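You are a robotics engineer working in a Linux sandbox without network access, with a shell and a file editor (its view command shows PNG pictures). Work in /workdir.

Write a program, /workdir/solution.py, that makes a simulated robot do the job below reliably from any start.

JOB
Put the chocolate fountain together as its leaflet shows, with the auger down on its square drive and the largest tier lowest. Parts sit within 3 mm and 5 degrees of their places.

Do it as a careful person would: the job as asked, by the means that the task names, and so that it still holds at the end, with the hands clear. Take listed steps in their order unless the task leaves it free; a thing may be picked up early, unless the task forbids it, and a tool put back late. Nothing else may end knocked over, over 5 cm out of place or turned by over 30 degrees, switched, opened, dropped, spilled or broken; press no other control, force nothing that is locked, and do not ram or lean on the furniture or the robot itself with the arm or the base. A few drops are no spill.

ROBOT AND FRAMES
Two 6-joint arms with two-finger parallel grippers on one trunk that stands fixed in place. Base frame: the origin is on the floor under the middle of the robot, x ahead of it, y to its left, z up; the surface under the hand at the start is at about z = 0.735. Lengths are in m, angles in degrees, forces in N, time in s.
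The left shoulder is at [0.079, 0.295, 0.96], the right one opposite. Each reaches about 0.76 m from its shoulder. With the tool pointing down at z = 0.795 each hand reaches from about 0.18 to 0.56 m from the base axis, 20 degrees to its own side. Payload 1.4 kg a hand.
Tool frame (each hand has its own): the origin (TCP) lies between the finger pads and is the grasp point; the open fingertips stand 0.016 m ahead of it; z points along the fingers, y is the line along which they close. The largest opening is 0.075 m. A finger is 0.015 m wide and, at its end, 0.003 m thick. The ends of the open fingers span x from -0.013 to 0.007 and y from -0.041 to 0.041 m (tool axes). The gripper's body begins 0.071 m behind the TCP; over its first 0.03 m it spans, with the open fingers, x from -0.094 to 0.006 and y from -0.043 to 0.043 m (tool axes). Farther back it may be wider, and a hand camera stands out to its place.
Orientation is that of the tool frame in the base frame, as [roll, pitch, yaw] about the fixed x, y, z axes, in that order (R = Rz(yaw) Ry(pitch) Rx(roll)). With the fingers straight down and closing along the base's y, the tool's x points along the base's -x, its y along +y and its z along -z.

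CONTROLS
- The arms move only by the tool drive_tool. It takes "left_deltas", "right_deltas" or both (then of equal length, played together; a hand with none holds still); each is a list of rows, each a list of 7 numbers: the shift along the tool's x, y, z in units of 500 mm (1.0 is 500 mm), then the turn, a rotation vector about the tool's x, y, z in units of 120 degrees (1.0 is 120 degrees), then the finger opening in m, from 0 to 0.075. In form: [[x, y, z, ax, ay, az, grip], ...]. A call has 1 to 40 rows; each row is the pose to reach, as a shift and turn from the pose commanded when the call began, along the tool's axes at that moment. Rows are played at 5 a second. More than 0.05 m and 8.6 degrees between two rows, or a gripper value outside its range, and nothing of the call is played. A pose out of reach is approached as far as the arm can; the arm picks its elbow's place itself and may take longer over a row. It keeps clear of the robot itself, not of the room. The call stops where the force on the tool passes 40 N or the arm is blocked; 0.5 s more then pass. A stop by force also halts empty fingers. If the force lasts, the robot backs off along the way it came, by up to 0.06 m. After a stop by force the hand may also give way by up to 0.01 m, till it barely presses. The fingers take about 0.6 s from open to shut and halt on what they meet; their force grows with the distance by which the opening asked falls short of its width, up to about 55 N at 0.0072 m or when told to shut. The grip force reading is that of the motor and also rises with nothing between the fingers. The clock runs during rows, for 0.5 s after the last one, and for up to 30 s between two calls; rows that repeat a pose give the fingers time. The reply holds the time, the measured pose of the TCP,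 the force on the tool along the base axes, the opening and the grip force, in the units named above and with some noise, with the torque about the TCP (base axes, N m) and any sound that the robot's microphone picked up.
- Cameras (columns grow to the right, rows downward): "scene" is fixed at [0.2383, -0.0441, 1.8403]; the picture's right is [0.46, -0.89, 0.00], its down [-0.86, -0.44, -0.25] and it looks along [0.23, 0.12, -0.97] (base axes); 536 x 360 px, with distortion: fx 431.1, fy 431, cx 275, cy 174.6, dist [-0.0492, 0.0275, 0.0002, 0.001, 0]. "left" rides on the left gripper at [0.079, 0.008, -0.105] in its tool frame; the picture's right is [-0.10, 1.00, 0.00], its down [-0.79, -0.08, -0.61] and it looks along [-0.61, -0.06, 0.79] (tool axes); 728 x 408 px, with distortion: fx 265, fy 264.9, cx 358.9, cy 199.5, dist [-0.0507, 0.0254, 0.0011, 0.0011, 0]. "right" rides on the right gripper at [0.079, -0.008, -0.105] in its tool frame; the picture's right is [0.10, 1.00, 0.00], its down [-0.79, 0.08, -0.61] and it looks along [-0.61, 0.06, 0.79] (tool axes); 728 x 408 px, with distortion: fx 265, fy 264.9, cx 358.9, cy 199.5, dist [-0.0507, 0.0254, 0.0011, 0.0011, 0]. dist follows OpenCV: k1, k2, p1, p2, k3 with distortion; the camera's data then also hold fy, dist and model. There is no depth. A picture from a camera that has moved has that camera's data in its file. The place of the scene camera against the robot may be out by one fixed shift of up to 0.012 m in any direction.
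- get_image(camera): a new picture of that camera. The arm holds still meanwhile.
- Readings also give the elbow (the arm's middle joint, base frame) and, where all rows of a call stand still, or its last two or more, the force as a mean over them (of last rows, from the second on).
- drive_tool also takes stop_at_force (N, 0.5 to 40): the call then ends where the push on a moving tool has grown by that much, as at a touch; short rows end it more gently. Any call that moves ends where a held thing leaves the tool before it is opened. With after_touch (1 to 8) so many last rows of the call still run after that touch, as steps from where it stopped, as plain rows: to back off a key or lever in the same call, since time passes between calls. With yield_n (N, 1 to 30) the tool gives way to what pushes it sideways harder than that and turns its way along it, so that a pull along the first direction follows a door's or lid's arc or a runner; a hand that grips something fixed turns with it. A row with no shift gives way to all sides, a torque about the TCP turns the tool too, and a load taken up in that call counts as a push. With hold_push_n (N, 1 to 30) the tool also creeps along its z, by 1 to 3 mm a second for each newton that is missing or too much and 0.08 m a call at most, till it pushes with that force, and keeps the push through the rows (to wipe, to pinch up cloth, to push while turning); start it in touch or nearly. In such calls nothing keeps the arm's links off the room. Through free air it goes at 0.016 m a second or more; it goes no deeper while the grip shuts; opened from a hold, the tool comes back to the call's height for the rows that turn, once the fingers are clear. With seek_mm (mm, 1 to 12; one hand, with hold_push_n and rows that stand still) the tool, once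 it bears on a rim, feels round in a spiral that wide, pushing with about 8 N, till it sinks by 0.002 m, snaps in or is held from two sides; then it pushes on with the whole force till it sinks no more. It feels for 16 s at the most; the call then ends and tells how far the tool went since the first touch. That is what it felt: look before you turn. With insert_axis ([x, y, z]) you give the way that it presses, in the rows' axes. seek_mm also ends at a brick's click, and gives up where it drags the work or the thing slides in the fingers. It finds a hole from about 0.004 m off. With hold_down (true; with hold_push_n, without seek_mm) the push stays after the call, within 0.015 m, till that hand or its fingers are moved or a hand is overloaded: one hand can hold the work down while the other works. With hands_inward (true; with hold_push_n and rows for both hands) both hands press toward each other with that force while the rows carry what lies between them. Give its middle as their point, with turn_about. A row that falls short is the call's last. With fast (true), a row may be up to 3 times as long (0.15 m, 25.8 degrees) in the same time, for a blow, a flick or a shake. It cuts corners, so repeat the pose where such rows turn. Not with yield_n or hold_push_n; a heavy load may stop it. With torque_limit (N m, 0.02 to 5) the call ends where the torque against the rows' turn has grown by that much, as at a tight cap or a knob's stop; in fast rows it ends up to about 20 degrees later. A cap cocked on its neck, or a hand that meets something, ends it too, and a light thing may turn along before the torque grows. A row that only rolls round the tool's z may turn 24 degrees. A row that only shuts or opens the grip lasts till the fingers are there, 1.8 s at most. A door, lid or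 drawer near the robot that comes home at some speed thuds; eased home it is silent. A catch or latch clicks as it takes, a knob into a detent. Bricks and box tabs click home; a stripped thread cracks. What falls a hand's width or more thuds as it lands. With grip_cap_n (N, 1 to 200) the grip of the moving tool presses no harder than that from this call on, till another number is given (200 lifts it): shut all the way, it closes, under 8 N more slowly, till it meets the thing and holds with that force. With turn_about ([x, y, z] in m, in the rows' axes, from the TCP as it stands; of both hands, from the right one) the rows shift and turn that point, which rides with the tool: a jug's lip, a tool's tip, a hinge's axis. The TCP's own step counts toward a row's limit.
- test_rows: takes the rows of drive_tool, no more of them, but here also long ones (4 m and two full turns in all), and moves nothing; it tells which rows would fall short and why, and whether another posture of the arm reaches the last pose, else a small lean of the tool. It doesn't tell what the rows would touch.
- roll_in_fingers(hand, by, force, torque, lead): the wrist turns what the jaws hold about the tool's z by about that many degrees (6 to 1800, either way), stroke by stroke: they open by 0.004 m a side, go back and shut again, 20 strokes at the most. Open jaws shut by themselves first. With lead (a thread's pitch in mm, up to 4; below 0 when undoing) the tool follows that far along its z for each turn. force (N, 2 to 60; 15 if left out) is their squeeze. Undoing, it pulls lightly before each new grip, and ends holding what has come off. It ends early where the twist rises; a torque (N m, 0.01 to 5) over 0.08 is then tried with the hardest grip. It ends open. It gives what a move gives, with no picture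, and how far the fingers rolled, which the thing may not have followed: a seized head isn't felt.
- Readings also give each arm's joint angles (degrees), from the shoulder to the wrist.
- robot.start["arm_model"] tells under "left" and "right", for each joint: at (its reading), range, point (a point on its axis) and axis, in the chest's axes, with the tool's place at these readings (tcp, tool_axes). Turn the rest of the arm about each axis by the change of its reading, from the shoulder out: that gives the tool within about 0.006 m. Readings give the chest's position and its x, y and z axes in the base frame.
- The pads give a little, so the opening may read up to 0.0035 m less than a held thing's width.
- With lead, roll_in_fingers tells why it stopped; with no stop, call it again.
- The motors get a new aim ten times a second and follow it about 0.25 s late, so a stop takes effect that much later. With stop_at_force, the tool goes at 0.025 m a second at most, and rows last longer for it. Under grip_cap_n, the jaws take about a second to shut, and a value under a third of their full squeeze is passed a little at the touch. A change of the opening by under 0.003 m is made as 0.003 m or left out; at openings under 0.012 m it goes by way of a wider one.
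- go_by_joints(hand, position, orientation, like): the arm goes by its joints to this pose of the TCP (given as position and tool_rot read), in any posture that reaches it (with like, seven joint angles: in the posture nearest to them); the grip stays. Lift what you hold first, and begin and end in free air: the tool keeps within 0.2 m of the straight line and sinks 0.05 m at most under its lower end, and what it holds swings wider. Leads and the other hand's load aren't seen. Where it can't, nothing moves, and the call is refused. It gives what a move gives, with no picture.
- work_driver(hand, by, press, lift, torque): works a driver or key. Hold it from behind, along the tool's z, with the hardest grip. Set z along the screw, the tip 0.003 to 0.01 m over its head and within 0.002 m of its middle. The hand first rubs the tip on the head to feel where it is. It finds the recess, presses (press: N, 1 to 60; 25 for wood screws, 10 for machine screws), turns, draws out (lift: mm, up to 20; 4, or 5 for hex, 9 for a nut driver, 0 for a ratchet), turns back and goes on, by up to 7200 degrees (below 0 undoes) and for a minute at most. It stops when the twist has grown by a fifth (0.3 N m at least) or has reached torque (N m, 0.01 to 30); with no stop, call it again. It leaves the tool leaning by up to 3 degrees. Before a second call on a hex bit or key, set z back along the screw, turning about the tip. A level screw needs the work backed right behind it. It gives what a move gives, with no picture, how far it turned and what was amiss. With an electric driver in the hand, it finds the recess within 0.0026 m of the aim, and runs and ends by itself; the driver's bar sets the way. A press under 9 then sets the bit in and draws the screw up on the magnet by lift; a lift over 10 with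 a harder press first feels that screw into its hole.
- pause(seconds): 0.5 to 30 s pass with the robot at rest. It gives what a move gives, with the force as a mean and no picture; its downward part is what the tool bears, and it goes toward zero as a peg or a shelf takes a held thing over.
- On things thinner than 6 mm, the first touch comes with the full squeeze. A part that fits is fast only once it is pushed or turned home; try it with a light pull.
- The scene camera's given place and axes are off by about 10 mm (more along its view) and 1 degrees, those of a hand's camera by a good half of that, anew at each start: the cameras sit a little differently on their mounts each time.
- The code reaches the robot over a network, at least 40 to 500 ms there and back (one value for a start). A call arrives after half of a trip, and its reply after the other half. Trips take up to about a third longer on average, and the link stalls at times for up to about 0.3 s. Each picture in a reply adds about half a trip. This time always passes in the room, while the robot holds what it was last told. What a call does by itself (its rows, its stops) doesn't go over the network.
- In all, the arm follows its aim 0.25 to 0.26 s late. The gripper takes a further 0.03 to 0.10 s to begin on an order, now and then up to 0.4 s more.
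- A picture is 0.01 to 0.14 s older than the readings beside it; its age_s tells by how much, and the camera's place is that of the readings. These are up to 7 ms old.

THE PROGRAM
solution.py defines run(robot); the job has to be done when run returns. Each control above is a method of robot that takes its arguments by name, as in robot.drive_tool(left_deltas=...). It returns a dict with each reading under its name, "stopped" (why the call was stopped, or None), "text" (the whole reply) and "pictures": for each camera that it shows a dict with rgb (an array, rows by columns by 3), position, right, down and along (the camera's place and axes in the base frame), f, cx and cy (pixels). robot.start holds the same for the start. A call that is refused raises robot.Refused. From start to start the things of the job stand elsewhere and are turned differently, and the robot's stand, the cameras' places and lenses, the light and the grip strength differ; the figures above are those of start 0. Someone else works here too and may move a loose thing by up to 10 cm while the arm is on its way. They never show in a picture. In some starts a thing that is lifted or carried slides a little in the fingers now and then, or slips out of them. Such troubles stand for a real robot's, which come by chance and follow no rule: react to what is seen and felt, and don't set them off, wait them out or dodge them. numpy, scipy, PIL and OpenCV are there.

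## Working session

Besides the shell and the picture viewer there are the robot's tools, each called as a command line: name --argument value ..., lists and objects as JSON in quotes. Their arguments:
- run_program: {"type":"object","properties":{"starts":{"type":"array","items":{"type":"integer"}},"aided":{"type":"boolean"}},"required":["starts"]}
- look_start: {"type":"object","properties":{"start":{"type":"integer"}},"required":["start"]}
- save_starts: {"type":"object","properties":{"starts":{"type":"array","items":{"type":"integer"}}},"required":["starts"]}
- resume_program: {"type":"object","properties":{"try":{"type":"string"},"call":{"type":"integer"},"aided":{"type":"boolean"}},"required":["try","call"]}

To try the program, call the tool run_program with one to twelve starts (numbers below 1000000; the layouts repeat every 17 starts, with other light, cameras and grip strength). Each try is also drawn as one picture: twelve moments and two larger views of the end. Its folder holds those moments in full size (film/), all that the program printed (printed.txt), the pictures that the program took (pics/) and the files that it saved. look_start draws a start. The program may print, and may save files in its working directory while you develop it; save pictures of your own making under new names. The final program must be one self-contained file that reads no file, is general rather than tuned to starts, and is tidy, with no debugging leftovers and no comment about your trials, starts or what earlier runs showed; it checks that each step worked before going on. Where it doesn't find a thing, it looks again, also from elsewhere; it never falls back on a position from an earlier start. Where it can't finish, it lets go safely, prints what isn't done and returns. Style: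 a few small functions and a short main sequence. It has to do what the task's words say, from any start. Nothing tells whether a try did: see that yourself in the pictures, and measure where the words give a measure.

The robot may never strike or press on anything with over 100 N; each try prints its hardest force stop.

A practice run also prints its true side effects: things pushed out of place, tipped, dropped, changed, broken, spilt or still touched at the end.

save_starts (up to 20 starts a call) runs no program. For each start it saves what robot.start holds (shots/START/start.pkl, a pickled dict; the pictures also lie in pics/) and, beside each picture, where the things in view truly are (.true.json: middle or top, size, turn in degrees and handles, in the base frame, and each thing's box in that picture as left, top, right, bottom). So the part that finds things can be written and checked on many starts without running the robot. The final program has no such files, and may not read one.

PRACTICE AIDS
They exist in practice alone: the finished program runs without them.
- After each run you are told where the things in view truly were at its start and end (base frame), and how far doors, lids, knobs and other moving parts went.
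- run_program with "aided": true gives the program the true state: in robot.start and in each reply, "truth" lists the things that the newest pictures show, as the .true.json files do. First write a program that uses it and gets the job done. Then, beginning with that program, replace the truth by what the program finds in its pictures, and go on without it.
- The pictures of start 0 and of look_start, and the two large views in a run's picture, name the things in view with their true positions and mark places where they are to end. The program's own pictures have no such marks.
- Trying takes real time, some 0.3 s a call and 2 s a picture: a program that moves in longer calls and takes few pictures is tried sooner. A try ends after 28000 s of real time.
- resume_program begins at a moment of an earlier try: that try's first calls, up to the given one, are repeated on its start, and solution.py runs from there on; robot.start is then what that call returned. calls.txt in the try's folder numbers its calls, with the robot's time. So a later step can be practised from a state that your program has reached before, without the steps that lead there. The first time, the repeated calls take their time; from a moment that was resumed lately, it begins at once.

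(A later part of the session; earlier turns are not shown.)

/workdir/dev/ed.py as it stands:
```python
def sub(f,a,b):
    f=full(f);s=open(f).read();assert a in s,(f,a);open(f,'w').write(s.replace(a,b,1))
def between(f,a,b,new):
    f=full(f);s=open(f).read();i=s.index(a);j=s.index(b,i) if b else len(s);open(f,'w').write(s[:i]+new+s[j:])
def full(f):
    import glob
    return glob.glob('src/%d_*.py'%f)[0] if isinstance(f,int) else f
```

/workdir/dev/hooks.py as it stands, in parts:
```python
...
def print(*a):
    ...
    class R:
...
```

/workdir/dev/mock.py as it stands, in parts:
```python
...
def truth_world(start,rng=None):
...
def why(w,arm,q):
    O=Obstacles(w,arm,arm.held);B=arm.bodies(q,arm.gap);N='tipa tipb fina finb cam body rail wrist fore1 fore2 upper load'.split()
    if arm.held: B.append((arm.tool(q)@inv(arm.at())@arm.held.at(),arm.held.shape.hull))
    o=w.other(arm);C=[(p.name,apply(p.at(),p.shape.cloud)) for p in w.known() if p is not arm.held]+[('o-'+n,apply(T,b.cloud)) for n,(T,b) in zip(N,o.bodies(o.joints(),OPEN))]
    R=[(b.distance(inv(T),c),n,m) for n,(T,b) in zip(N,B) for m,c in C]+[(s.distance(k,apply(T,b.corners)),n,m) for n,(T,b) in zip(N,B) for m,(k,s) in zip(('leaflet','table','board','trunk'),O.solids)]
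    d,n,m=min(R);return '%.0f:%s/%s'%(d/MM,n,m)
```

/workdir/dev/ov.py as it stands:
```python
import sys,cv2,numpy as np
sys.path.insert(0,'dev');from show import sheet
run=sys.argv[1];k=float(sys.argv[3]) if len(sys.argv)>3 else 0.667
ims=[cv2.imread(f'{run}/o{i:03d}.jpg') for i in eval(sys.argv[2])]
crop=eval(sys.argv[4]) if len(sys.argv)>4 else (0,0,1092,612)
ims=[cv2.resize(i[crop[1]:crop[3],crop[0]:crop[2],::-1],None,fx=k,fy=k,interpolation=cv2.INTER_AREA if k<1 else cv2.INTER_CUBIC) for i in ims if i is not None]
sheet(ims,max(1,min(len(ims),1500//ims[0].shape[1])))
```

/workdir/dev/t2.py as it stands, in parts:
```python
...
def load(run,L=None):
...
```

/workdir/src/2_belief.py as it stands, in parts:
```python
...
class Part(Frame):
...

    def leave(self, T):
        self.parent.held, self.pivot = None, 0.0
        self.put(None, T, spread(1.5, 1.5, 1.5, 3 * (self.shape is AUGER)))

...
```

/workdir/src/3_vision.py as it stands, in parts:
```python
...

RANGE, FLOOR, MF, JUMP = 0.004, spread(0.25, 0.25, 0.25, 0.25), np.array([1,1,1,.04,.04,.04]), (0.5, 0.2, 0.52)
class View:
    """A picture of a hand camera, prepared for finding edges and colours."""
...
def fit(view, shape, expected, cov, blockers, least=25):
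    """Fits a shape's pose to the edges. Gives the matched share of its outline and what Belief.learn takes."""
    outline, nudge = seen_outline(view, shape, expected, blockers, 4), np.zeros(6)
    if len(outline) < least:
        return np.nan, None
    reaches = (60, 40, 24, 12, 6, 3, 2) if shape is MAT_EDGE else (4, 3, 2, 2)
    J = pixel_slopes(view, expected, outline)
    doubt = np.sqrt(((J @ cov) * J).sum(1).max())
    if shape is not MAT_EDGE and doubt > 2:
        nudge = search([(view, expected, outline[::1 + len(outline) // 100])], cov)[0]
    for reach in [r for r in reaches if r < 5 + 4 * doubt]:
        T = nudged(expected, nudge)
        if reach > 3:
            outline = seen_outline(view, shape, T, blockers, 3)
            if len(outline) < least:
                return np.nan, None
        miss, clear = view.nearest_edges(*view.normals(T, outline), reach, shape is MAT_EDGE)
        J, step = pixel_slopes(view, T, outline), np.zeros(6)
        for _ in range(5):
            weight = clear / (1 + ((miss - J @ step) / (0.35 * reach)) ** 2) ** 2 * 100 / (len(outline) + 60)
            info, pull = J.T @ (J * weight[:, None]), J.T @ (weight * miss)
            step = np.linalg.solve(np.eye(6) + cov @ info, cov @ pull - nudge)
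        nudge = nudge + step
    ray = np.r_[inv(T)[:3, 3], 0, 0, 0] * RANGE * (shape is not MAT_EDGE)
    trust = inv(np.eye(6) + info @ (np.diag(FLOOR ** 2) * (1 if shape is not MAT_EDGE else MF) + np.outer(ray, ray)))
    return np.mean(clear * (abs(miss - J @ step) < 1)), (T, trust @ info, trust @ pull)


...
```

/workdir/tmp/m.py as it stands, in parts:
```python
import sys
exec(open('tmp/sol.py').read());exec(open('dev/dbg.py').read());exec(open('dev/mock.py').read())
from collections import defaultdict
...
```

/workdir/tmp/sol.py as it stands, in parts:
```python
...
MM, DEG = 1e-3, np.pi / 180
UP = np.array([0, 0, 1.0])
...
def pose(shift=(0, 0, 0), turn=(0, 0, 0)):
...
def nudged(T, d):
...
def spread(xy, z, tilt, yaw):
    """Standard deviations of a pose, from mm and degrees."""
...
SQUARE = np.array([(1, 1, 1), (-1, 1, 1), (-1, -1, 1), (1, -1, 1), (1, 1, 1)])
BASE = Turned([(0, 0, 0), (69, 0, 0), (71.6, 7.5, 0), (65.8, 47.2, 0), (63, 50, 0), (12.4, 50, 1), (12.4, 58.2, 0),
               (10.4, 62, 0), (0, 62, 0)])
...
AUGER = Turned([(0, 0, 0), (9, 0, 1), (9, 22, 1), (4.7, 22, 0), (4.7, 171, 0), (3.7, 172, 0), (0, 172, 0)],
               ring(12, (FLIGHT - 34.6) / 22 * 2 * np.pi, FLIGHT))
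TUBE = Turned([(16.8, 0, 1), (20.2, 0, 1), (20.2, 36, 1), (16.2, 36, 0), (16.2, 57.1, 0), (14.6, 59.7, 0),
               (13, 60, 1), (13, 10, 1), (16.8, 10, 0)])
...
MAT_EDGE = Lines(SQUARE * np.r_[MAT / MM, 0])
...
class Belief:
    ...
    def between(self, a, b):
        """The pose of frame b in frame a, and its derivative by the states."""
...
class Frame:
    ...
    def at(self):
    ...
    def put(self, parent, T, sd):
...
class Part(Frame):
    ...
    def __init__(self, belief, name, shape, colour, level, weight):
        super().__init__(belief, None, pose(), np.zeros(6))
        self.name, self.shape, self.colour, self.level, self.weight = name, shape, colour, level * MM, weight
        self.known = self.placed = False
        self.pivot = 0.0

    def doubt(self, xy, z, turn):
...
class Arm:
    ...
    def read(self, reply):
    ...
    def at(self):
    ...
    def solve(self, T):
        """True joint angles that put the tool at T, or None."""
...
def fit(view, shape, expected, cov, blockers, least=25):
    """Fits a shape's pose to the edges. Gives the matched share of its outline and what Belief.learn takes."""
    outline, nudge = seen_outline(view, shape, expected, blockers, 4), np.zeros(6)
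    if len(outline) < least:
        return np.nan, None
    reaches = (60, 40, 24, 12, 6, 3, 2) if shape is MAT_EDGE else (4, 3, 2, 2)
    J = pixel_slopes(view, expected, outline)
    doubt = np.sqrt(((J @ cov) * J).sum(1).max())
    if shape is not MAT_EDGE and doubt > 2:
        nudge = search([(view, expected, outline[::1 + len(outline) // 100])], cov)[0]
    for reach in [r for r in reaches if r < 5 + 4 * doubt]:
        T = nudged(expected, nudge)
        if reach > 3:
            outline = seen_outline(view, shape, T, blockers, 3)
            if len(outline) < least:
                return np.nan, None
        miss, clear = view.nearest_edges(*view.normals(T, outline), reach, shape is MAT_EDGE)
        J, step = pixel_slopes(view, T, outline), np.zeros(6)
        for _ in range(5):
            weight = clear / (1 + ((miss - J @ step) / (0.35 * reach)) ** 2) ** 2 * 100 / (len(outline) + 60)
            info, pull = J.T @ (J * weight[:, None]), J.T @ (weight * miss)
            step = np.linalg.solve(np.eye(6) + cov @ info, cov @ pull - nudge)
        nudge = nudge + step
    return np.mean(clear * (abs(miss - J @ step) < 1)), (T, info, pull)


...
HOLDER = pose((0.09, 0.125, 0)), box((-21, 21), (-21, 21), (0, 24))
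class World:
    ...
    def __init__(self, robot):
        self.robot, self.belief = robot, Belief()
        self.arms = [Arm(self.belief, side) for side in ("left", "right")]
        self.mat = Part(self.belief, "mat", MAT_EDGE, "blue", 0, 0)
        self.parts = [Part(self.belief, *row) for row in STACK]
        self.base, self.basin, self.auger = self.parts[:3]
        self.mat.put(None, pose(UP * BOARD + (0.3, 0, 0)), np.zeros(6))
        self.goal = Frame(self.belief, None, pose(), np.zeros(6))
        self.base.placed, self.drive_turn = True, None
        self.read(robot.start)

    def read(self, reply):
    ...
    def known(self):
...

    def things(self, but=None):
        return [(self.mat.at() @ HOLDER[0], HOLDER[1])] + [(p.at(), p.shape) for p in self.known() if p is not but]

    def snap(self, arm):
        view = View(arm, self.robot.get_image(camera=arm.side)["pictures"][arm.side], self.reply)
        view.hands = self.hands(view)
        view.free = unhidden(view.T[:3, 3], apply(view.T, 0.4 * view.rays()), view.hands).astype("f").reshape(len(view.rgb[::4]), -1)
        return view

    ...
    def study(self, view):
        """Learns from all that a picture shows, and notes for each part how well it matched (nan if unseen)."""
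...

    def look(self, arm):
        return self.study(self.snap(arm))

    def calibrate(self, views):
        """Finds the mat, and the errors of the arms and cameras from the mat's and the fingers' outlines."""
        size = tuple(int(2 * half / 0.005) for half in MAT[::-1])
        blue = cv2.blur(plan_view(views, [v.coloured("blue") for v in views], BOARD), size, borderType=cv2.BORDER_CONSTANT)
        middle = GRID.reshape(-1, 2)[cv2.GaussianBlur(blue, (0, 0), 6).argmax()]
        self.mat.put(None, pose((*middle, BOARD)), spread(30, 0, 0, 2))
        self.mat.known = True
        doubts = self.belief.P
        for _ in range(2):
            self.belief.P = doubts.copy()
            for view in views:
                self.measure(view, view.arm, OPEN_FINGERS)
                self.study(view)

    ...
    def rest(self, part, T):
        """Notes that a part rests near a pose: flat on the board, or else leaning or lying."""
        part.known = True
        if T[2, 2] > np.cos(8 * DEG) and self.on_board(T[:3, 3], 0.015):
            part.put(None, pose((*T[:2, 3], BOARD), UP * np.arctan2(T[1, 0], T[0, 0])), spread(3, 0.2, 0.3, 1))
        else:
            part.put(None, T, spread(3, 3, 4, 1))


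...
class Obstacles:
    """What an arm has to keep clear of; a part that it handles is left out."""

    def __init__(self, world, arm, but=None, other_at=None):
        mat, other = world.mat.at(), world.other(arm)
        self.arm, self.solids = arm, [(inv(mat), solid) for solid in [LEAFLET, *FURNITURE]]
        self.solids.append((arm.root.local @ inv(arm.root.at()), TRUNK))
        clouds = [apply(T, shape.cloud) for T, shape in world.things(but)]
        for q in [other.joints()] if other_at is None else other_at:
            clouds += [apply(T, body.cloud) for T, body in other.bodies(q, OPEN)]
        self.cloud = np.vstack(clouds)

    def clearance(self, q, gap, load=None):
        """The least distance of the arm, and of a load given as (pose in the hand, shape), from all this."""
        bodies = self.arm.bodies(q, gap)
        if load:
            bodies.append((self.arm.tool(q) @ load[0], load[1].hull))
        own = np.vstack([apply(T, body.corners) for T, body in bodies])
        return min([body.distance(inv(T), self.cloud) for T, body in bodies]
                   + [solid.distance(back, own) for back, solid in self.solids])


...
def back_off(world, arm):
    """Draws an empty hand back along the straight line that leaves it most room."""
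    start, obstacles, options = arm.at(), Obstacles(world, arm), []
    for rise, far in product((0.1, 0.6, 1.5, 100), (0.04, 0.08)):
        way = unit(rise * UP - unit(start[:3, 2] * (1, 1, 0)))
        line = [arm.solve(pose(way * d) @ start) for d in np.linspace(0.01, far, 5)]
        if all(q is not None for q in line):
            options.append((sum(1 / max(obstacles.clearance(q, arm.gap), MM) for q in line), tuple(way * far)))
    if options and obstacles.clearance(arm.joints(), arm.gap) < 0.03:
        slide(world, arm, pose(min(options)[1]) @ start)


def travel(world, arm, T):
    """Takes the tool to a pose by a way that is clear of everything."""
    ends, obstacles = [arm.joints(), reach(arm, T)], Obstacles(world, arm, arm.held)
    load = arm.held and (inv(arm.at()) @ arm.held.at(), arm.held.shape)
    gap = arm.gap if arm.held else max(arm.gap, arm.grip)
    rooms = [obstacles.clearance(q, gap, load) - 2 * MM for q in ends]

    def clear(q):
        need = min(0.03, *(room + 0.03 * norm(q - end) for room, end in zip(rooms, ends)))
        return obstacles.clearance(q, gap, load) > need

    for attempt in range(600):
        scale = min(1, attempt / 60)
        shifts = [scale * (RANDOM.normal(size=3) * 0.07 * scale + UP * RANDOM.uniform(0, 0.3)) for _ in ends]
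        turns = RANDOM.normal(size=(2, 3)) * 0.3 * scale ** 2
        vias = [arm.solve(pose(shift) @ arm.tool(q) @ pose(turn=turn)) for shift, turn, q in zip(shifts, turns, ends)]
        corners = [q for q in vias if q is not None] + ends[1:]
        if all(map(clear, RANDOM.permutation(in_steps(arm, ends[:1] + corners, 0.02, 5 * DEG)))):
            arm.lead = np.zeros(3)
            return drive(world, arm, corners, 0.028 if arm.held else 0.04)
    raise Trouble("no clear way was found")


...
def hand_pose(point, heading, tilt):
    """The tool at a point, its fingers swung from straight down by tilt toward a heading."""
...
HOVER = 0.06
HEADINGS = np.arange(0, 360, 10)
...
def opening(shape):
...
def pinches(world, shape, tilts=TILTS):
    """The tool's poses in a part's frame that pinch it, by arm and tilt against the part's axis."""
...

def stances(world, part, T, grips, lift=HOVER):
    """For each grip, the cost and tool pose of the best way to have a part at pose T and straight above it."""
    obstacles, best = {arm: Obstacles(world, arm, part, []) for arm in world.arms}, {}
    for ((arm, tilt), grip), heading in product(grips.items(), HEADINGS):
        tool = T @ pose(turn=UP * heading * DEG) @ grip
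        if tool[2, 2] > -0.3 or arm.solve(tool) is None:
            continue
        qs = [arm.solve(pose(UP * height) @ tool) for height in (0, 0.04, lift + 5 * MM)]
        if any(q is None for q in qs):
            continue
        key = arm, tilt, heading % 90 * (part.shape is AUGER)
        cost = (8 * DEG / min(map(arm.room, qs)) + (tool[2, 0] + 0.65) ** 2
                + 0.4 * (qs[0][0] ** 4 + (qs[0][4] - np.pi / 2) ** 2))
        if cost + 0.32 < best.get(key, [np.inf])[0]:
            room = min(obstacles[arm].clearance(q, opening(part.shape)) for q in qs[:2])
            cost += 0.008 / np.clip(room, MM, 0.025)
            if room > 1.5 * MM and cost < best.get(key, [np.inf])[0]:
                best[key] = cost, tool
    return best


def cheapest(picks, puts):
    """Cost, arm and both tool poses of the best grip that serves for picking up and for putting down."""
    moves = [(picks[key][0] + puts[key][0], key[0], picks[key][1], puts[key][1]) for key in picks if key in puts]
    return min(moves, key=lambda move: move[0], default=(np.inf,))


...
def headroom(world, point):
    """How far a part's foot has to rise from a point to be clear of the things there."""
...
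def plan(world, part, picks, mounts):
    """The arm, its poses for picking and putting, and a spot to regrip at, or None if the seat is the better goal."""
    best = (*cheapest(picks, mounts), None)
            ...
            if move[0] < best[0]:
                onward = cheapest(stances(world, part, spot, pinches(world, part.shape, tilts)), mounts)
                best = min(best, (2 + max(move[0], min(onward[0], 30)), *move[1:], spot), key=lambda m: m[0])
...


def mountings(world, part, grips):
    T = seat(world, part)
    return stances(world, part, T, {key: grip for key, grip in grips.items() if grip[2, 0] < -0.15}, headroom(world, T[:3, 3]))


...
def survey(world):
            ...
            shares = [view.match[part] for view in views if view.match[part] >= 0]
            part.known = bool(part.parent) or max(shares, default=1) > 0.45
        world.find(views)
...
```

View /workdir/tmp/a.png

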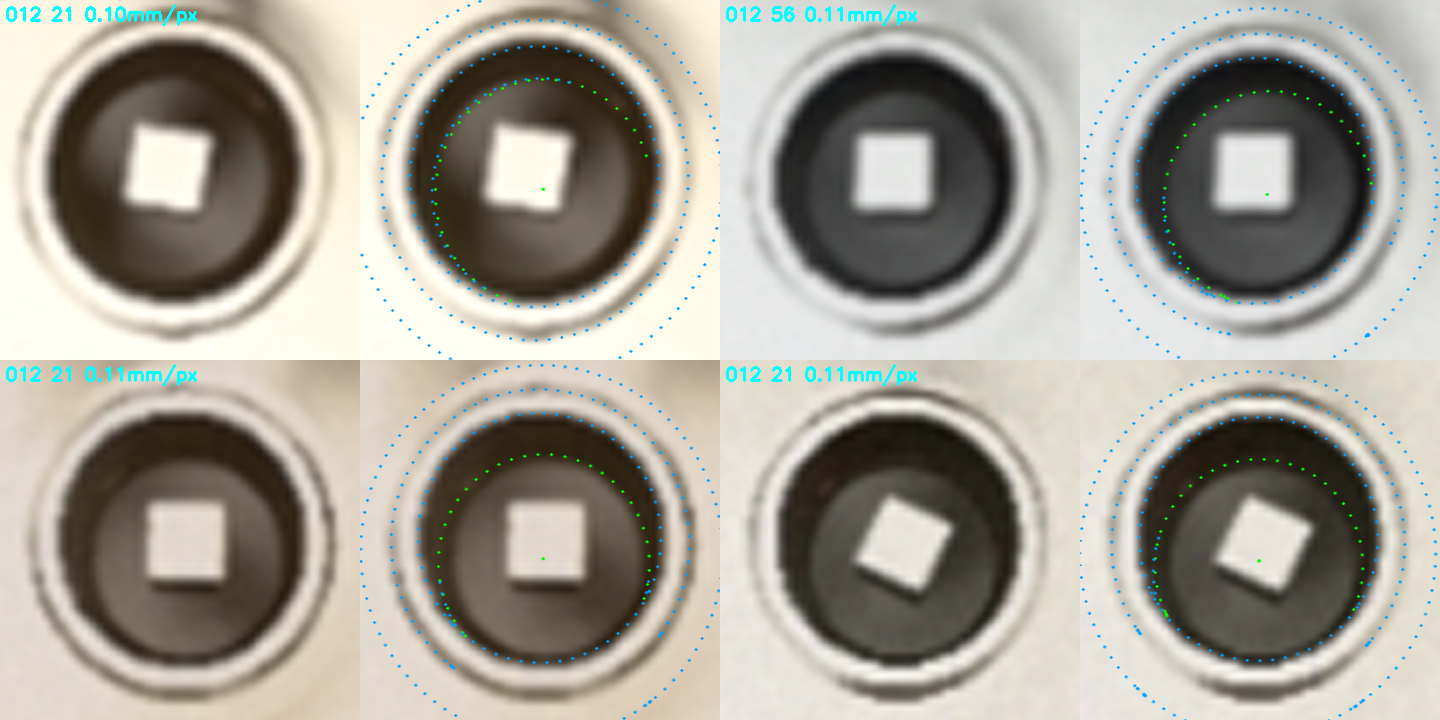

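```bash
cd /workdir && export OMP_NUM_THREADS=1 OPENBLAS_NUM_THREADS=1; python3 - <<'E'
exec(open('dev/ed.py').read())
sub(1,"(69, 0, 0), (71.6, 7.5, 0), (65.8, 47.2, 0)","(67, 1.5, 0), (71.6, 7.7, 0), (65.7, 47, 0)")
sub(3,"RANGE, FLOOR, MF, JUMP = 0.004, spread(0.25, 0.25, 0.25, 0.25), np.array([1,1,1,.04,.04,.04]), (0.5, 0.2, 0.52)\n","")
between(3,"    ray = np.r_[inv(T)","    return np.mean(clear","""    of_part = shape is not MAT_EDGE
    range_error = np.r_[inv(T)[:3, 3], 0, 0, 0] * 0.004 * of_part
    bias = np.diag(spread(0.25, 0.25, *[0.25 if of_part else 0.05] * 2) ** 2) + np.outer(range_error, range_error)
    trust = inv(np.eye(6) + info @ bias)
""")
between(4,"    def things(self","    def snap(",'''    def things(self, but=None, ahead=False):
        """(pose, shape) of all things but one part: as they stand, or ahead, as they will when its turn has come."""
        built = self.parts[:self.parts.index(but)] if ahead else []
        return [(self.mat.at() @ HOLDER[0], HOLDER[1])] + [
            (self.base.at() @ pose(UP * p.level) if p in built else p.at(), p.shape) for p in self.known() if p is not but]

''')
between(4,"    def look(self","    def calibrate",'''    def look(self, arm):
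        """Takes and studies a picture. A loose part that two pictures in a row don't bear out has been moved."""
        view = self.study(self.snap(arm))
        for part in self.known():
            if view.match[part] >= 0 and not (part.parent or part is self.base and self.basin.placed):
                part.misses = (part.misses + 1) * (view.match[part] < 0.25)
                part.known = part.misses < 2
                self.stale |= not part.known
        return view

''')
sub(4,"self.base.placed, self.drive_turn = True, None","self.base.placed, self.drive_turn, self.stale = True, None, True")
sub(4,"part.known = bool(part.parent) or max","part.known = bool(part.parent) or part is self.base and self.basin.placed or max")
sub(4,"        part.known = True\n","        part.known, part.misses = True, 0\n")
sub(2,"        self.pivot = 0.0\n","        self.pivot, self.misses = 0.0, 0\n")
sub(2,"""    def leave(self, T):
        self.parent.held, self.pivot = None, 0.0
        self.put(None, T, spread(1.5, 1.5, 1.5, 3 * (self.shape is AUGER)))""","""    def leave(self, T):
        self.parent.held, self.pivot, fall = None, 0.0, abs(self.at() - T)[2, 3] / MM
        self.put(None, T, spread(1, 1 + 0.6 * fall, 1.5, 3 * (self.shape is AUGER)))""")
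sub(5,'''    """What an arm has to keep clear of; a part that it handles is left out."""

    def __init__(self, world, arm, but=None, other_at=None):''','''    """What an arm has to keep clear of: the furniture, some things, and the other arm in some postures."""

    def __init__(self, world, arm, things=None, other_at=None):''')
sub(5,"for T, shape in world.things(but)]\n        for q in","for T, shape in things or world.things(arm.held)]\n        for q in")
sub(5,"Obstacles(world, arm, arm.held)","Obstacles(world, arm)")
between(6,"def stances(","def cheapest",'''def stances(world, part, T, grips, ahead=False, lift=HOVER):
    """For each grip, the cost and tool pose of the best way to have a part at pose T and straight above it."""
    obstacles, best = {arm: Obstacles(world, arm, world.things(part, ahead), []) for arm in world.arms}, {}
    for ((arm, tilt), grip), heading in product(grips.items(), HEADINGS):
        tool = T @ pose(turn=UP * heading * DEG) @ grip
        if tool[2, 2] > -0.3 or arm.solve(tool) is None:
            continue
        qs = [arm.solve(pose(UP * height) @ tool) for height in (0, 0.04, lift + 5 * MM)]
        if any(q is None for q in qs):
            continue
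        key = arm, tilt, heading % 90 * (part.shape is AUGER)
        poor_view = 4 * (tool[2, 0] + 0.4) ** 2 if part.shape is AUGER else (tool[2, 0] + 0.65) ** 2
        cost = 8 * DEG / min(map(arm.room, qs)) + poor_view + 0.4 * (qs[0][0] ** 4 + (qs[0][4] - np.pi / 2) ** 2)
        if cost + 0.32 < best.get(key, [np.inf])[0]:
            room = min(obstacles[arm].clearance(q, opening(part.shape)) for q in qs[:2])
            cost += 0.008 / np.clip(room, MM, 0.025)
            if room > 1.5 * MM and cost < best.get(key, [np.inf])[0]:
                best[key] = cost, tool
    return best


def effort(world, part, ahead=False):
    """The cost of the easiest way to pick a part up."""
    picks = stances(world, part, part.at(), pinches(world, part.shape), ahead)
    return min((cost for cost, _ in picks.values()), default=np.inf)


''')
sub(6,"pinches(world, part.shape, tilts)), mounts)","pinches(world, part.shape, tilts), True), mounts)")
sub(6,"    return stances(world, part, T, {key: grip for key, grip in grips.items() if grip[2, 0] < -0.15}, headroom(world, T[:3, 3]))",
"    grips = {key: grip for key, grip in grips.items() if grip[2, 0] < -0.15}\n    return stances(world, part, T, grips, True, headroom(world, T[:3, 3]))")
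sub('dev/mock.py',"Obstacles(w,arm,arm.held)","Obstacles(w,arm)")
E
cat src/[1-9]*.py > tmp/sol.py; cat > tmp/m3.py <<'E'
import sys
exec(open('tmp/sol.py').read());exec(open('dev/dbg.py').read());exec(open('dev/mock.py').read())
for s in map(int,sys.argv[1:]):
    r,w=truth_world(s);w.drive_turn=0.
    g=pinches(w,AUGER);c=cheapest(stances(w,w.auger,w.auger.at(),g,True),mountings(w,w.auger,g))
    print(s,'auger tilt %.0f c%.1f'%(np.degrees(np.arctan2(-c[2][2,0],-c[2][2,2])),c[0]),' '.join('%s %.1f/%.1f'%(p.name[:4],a,b) for p in w.parts[1:] for a,b in [(effort(w,p),effort(w,p,True))] if max(a,b)>1.2),flush=True)
E
(python3 tmp/m3.py 0 1 2 3 4 5 6 7 8 > tmp/m1.txt 2>&1 & python3 tmp/m3.py 9 10 11 12 13 14 15 16 > tmp/m2.txt 2>&1; wait); cat tmp/m1.txt tmp/m2.txt; grep -n "tower tube (0.2" runs/012_start33/log.txt | head -4; grep -m1 "= survey" runs/012_start33/log.txt;  grep "= survey" runs/012_start33/log.txt | tail -1
```

```text
0 auger tilt 35 c1.4 basi 1.4/1.4
1 auger tilt 30 c1.3 basi 1.3/1.3
2 auger tilt 30 c1.3 basi 1.4/1.4 midd 1.3/1.3
3 auger tilt 30 c1.3 basi 1.3/1.3 crow 1.2/3.0
4 auger tilt 30 c1.3 basi 1.4/1.4
5 auger tilt 30 c1.3 basi 1.3/1.3
6 auger tilt 35 c1.5 basi 1.3/1.3
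7 auger tilt 30 c1.3 basi 1.4/1.4 lowe 0.8/2.0
8 auger tilt 40 c1.6 basi 1.3/1.3
9 auger tilt 30 c1.4 basi 1.3/1.3 midd 1.2/1.2
10 auger tilt 35 c1.5 basi 1.3/1.3
11 auger tilt 30 c1.3 
12 auger tilt 30 c1.2 basi 1.3/1.3 crow 1.1/1.2
13 auger tilt 30 c1.3 basi 1.3/1.3
14 auger tilt 30 c1.3 basi 1.3/1.3 midd 0.8/2.1 medi 1.3/1.3
15 auger tilt 35 c1.5 basi 1.3/1.3
16 auger tilt 35 c1.4 basi 1.3/1.3 lowe 2.0/2.0
3:      TRUTH tower tube (0.205, 0.318, 0.756) 90 0
637:      TRUTH tower tube (0.205, 0.318, 0.756) 90 0
687:      TRUTH tower tube (0.205, 0.318, 0.756) 90 0
699:      TRUTH tower tube (0.205, 0.318, 0.756) 90 0
 = survey [('base', [0.49, -0.129, 0.778], 1), ('basin', [0.521, 0.229, 0.763], 0), ('auger', [0.512, 0.004, 0.833], 0), ('lower tube', [0.354, -0.19, 0.777], 0), ('large tier', [0.519, -0.378, 0.763], 0), ('middle tube', [0.465, 0.027, 0.777], 0), ('medium tier', [0.348, -0.323, 0.763], 0), ('upper tube', [0.197, 0.318, 0.756], 90), ('small tier', [0.367, -0.516, 0.762], 16), ('crown', [0.519, -0.262, 0.759], 0)]
 = survey [('base', [0.49, -0.129, 0.778], 1), ('basin', [0.521, 0.229, 0.763], 0), ('auger', [0.512, 0.004, 0.833], 0), ('lower tube', [0.354, -0.19, 0.777], 0), ('large tier', [0.519, -0.378, 0.763], 0), ('middle tube', [0.465, 0.027, 0.777], 0), ('medium tier', [0.348, -0.323, 0.763], 0), ('upper tube', [0.197, 0.318, 0.756], 90), ('small tier', [0.367, -0.516, 0.762], 16), ('crown', [0.519, -0.262, 0.759], 0)]
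```

```bash
cd /workdir && export OMP_NUM_THREADS=1 OPENBLAS_NUM_THREADS=1; cat > tmp/m4.py <<'E'
import sys
exec(open('tmp/sol.py').read());exec(open('dev/dbg.py').read());exec(open('dev/mock.py').read())
st=pickle.load(open('runs/012_start33/v010.pkl','rb'))['state'];d=st['parts'][8][1];T=nudged(d['local'],st['x'][d['states']]);print(T[:3,2],T[:3,3],st['x'][:3],st['x'][30:33])
r,w=truth_world(16);p=min(w.parts,key=lambda p:p.at()[0,3]);p.put(None,T,np.zeros(6));a=w.arms[0];R=[]
w.arms[1].q=w.arms[1].solve(hand_pose((.3,-.44,1.06),0,.3));p.known=False
for (arm,tilt),grip in pinches(w,TUBE).items():
    for h in HEADINGS:
        tool=T@pose(turn=UP*h*DEG)@grip;q=arm.solve(tool)
        if arm is a and q is not None and tool[2,2]<-.3: a.gap=opening(TUBE);s=why(w,a,q);R.append((int(s.split(':')[0]),s,tilt,h,(q/DEG).round(),tool[:3,2].round(2)))
for x in sorted(R,key=lambda x:-x[0])[:8]: print(*x)
print(sorted({k[1] for k in pinches(w,TUBE)}))
E
python3 tmp/m4.py | sed 's/np.float64//g'; python3 dev/ov.py runs/012_start33 "[10]" 0.6;  python3 - <<'E'
import pickle,cv2,numpy as np
ims=[pickle.load(open('/workdir/runs/012_start33/v%03d.pkl'%n,'rb'))['pic']['rgb'][::-1,::-1,::-1] for n in (0,3)]
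cv2.imwrite('/workdir/tmp/a.png',np.hstack(ims))
E
```

```text
[ 0.06  1.   -0.  ] [0.2  0.29 0.76] [ 0.01  0.   -0.01] [-0.01 -0.   -0.  ]
2 2:tipb/table 85.0 30 [-21.  30. 133.  46.  97.  69.] [-0.5  -0.06 -0.86]
2 2:tipb/table 90.0 30 [-18.  29. 134.  45. 100.  71.] [-0.5   0.03 -0.87]
1 1:tipa/trunk 70.0 20 [-34.  31. 136.  42.  86.  55.] [-0.34 -0.32 -0.88]
1 1:tipa/trunk 75.0 20 [-31.  27. 138.  40.  89.  58.] [-0.35 -0.24 -0.91]
1 1:tipb/table 75.0 30 [-28.  35. 130.  48.  92.  63.] [-0.5  -0.23 -0.84]
1 1:tipa/trunk 80.0 20 [-28.  24. 140.  38.  92.  61.] [-0.35 -0.15 -0.93]
1 1:tipb/table 80.0 30 [-25.  32. 132.  47.  95.  66.] [-0.5  -0.14 -0.85]
1 1:tipa/trunk 85.0 20 [-24.  22. 142.  37.  95.  64.] [-0.35 -0.07 -0.94]
[(-65.0), (-60.0), (-55.0), (-50.0), (-45.0), (-40.0), (-35.0), (-30.0), (-25.0), (-20.0), (-15.0), (-10.0), (-5.0), (0.0), (5.0), (10.0), (15.0), (20.0), (25.0), (30.0), (35.0), (40.0), (45.0), (47.5), (50.0), (52.5), (55.0), (57.5), (60.0), (62.5), (65.0), (70.0), (75.0), (80.0), (85.0), (90.0), (95.0), (100.0)]
```

View /workdir/tmp/a.png

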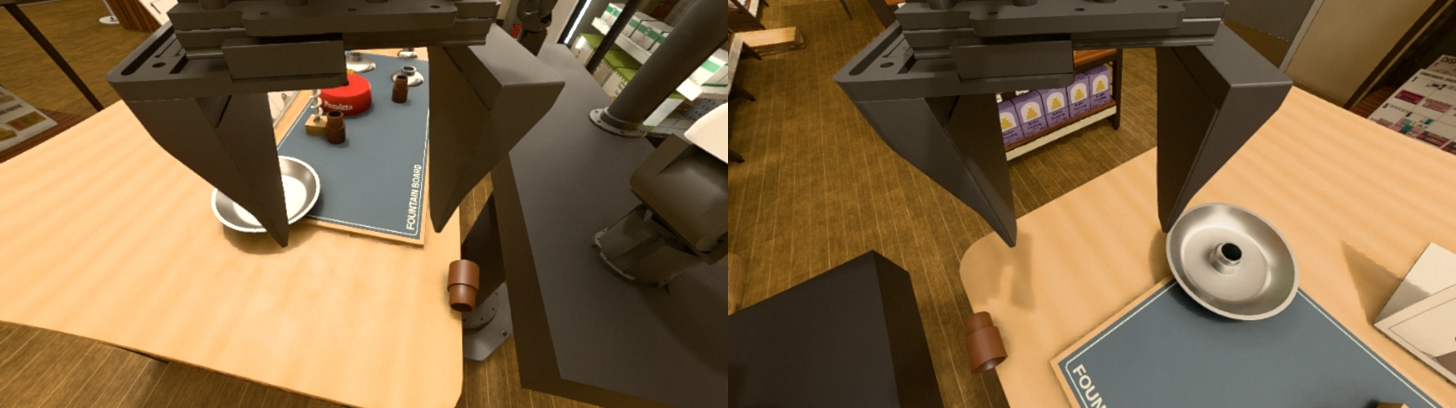

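```bash
cd /workdir && export OMP_NUM_THREADS=1 OPENBLAS_NUM_THREADS=1; cat > tmp/q.py <<'E'
import pickle,cv2,numpy as np
S={s['n']:s for s in pickle.load(open('tmp/free_012_start33.pkl','rb'))}
K=np.array([[265,0,358.9],[0,264.9,199.5],[0,0,1]]);D=np.array([-0.0507,0.0254,0.0011,0.0011,0])
def ray(n,u,v):
    x=cv2.undistortPoints(np.array([[[727.-u,407.-v]]]),K,D)[0,0];C=S[n]['C'];d=C[:3,:3]@[*x,1];return C[:3,3],d/np.linalg.norm(d)
def tri(*rs):
    A=sum(np.eye(3)-np.outer(d,d) for o,d in rs);p=np.linalg.solve(A,sum((np.eye(3)-np.outer(d,d))@o for o,d in rs));return p.round(4),[np.linalg.norm(np.cross(p-o,d)).round(4) for o,d in rs]
p,e=tri(ray(0,521,387),ray(3,180,272));print(p,e)
for n,u,v in((3,144,251),(0,480,50)):
    o,d=ray(n,u,v);print((o+d*(p[0]-o[0])/d[0]).round(3))
o,d=ray(0,461,250);print('table edge',(o+d*(.735-o[2])/d[2]).round(3))
E
python3 tmp/q.py; cat dev/x3.py | head -40
```

```text
[0.1631 0.434  0.7936] [np.float64(0.0008), np.float64(0.0008)]
[0.163 0.43  0.859]
[ 0.163 -0.315  0.855]
table edge [0.199 0.246 0.735]
def release(w,arm,part):
    T=part.at();arm.held=None;set_grip(w,arm,opening(part.shape));part.put(w.base,T,spread(1.5,3,2,1));part.placed=True
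    w.look(arm);w.look(w.other(arm));print(rel(w,part))
    slide(w,arm,pose(UP*0.05)@arm.at())
def watch(w,arm,part,put):
    o=w.other(arm);qs=[arm.solve(pose(UP*h)@put) for h in (0,entry(w,part)/2,entry(w,part))]
    top=w.parts[w.parts.index(part)-1]
    m,T=viewpoint(w,o,apply(seat(w,part),part.shape.cloud),[put[:3,2]],qs+[arm.joints()],0.45,part)
    print('watch',m)
    travel(w,o,T)
def run(robot):
    w=resumed(robot);arm=w.arms[0];arm.lead*=0
    lower(w,arm,arm.at(),w.arms);release(w,arm,w.basin)
    for part in w.parts[2:]:
        arm,tool,put=plan(w,part);print('PLAN',part.name,arm.side,np.degrees(np.arccos(-put[2,2])));park(w,w.other(arm));pick(w,arm,part,tool)
        watch(w,arm,part,put)
        travel(w,arm,holding(arm,put,pose(UP*entry(w,part))@seat(w,part)))
        lower(w,arm,put,w.arms);release(w,arm,part)
```

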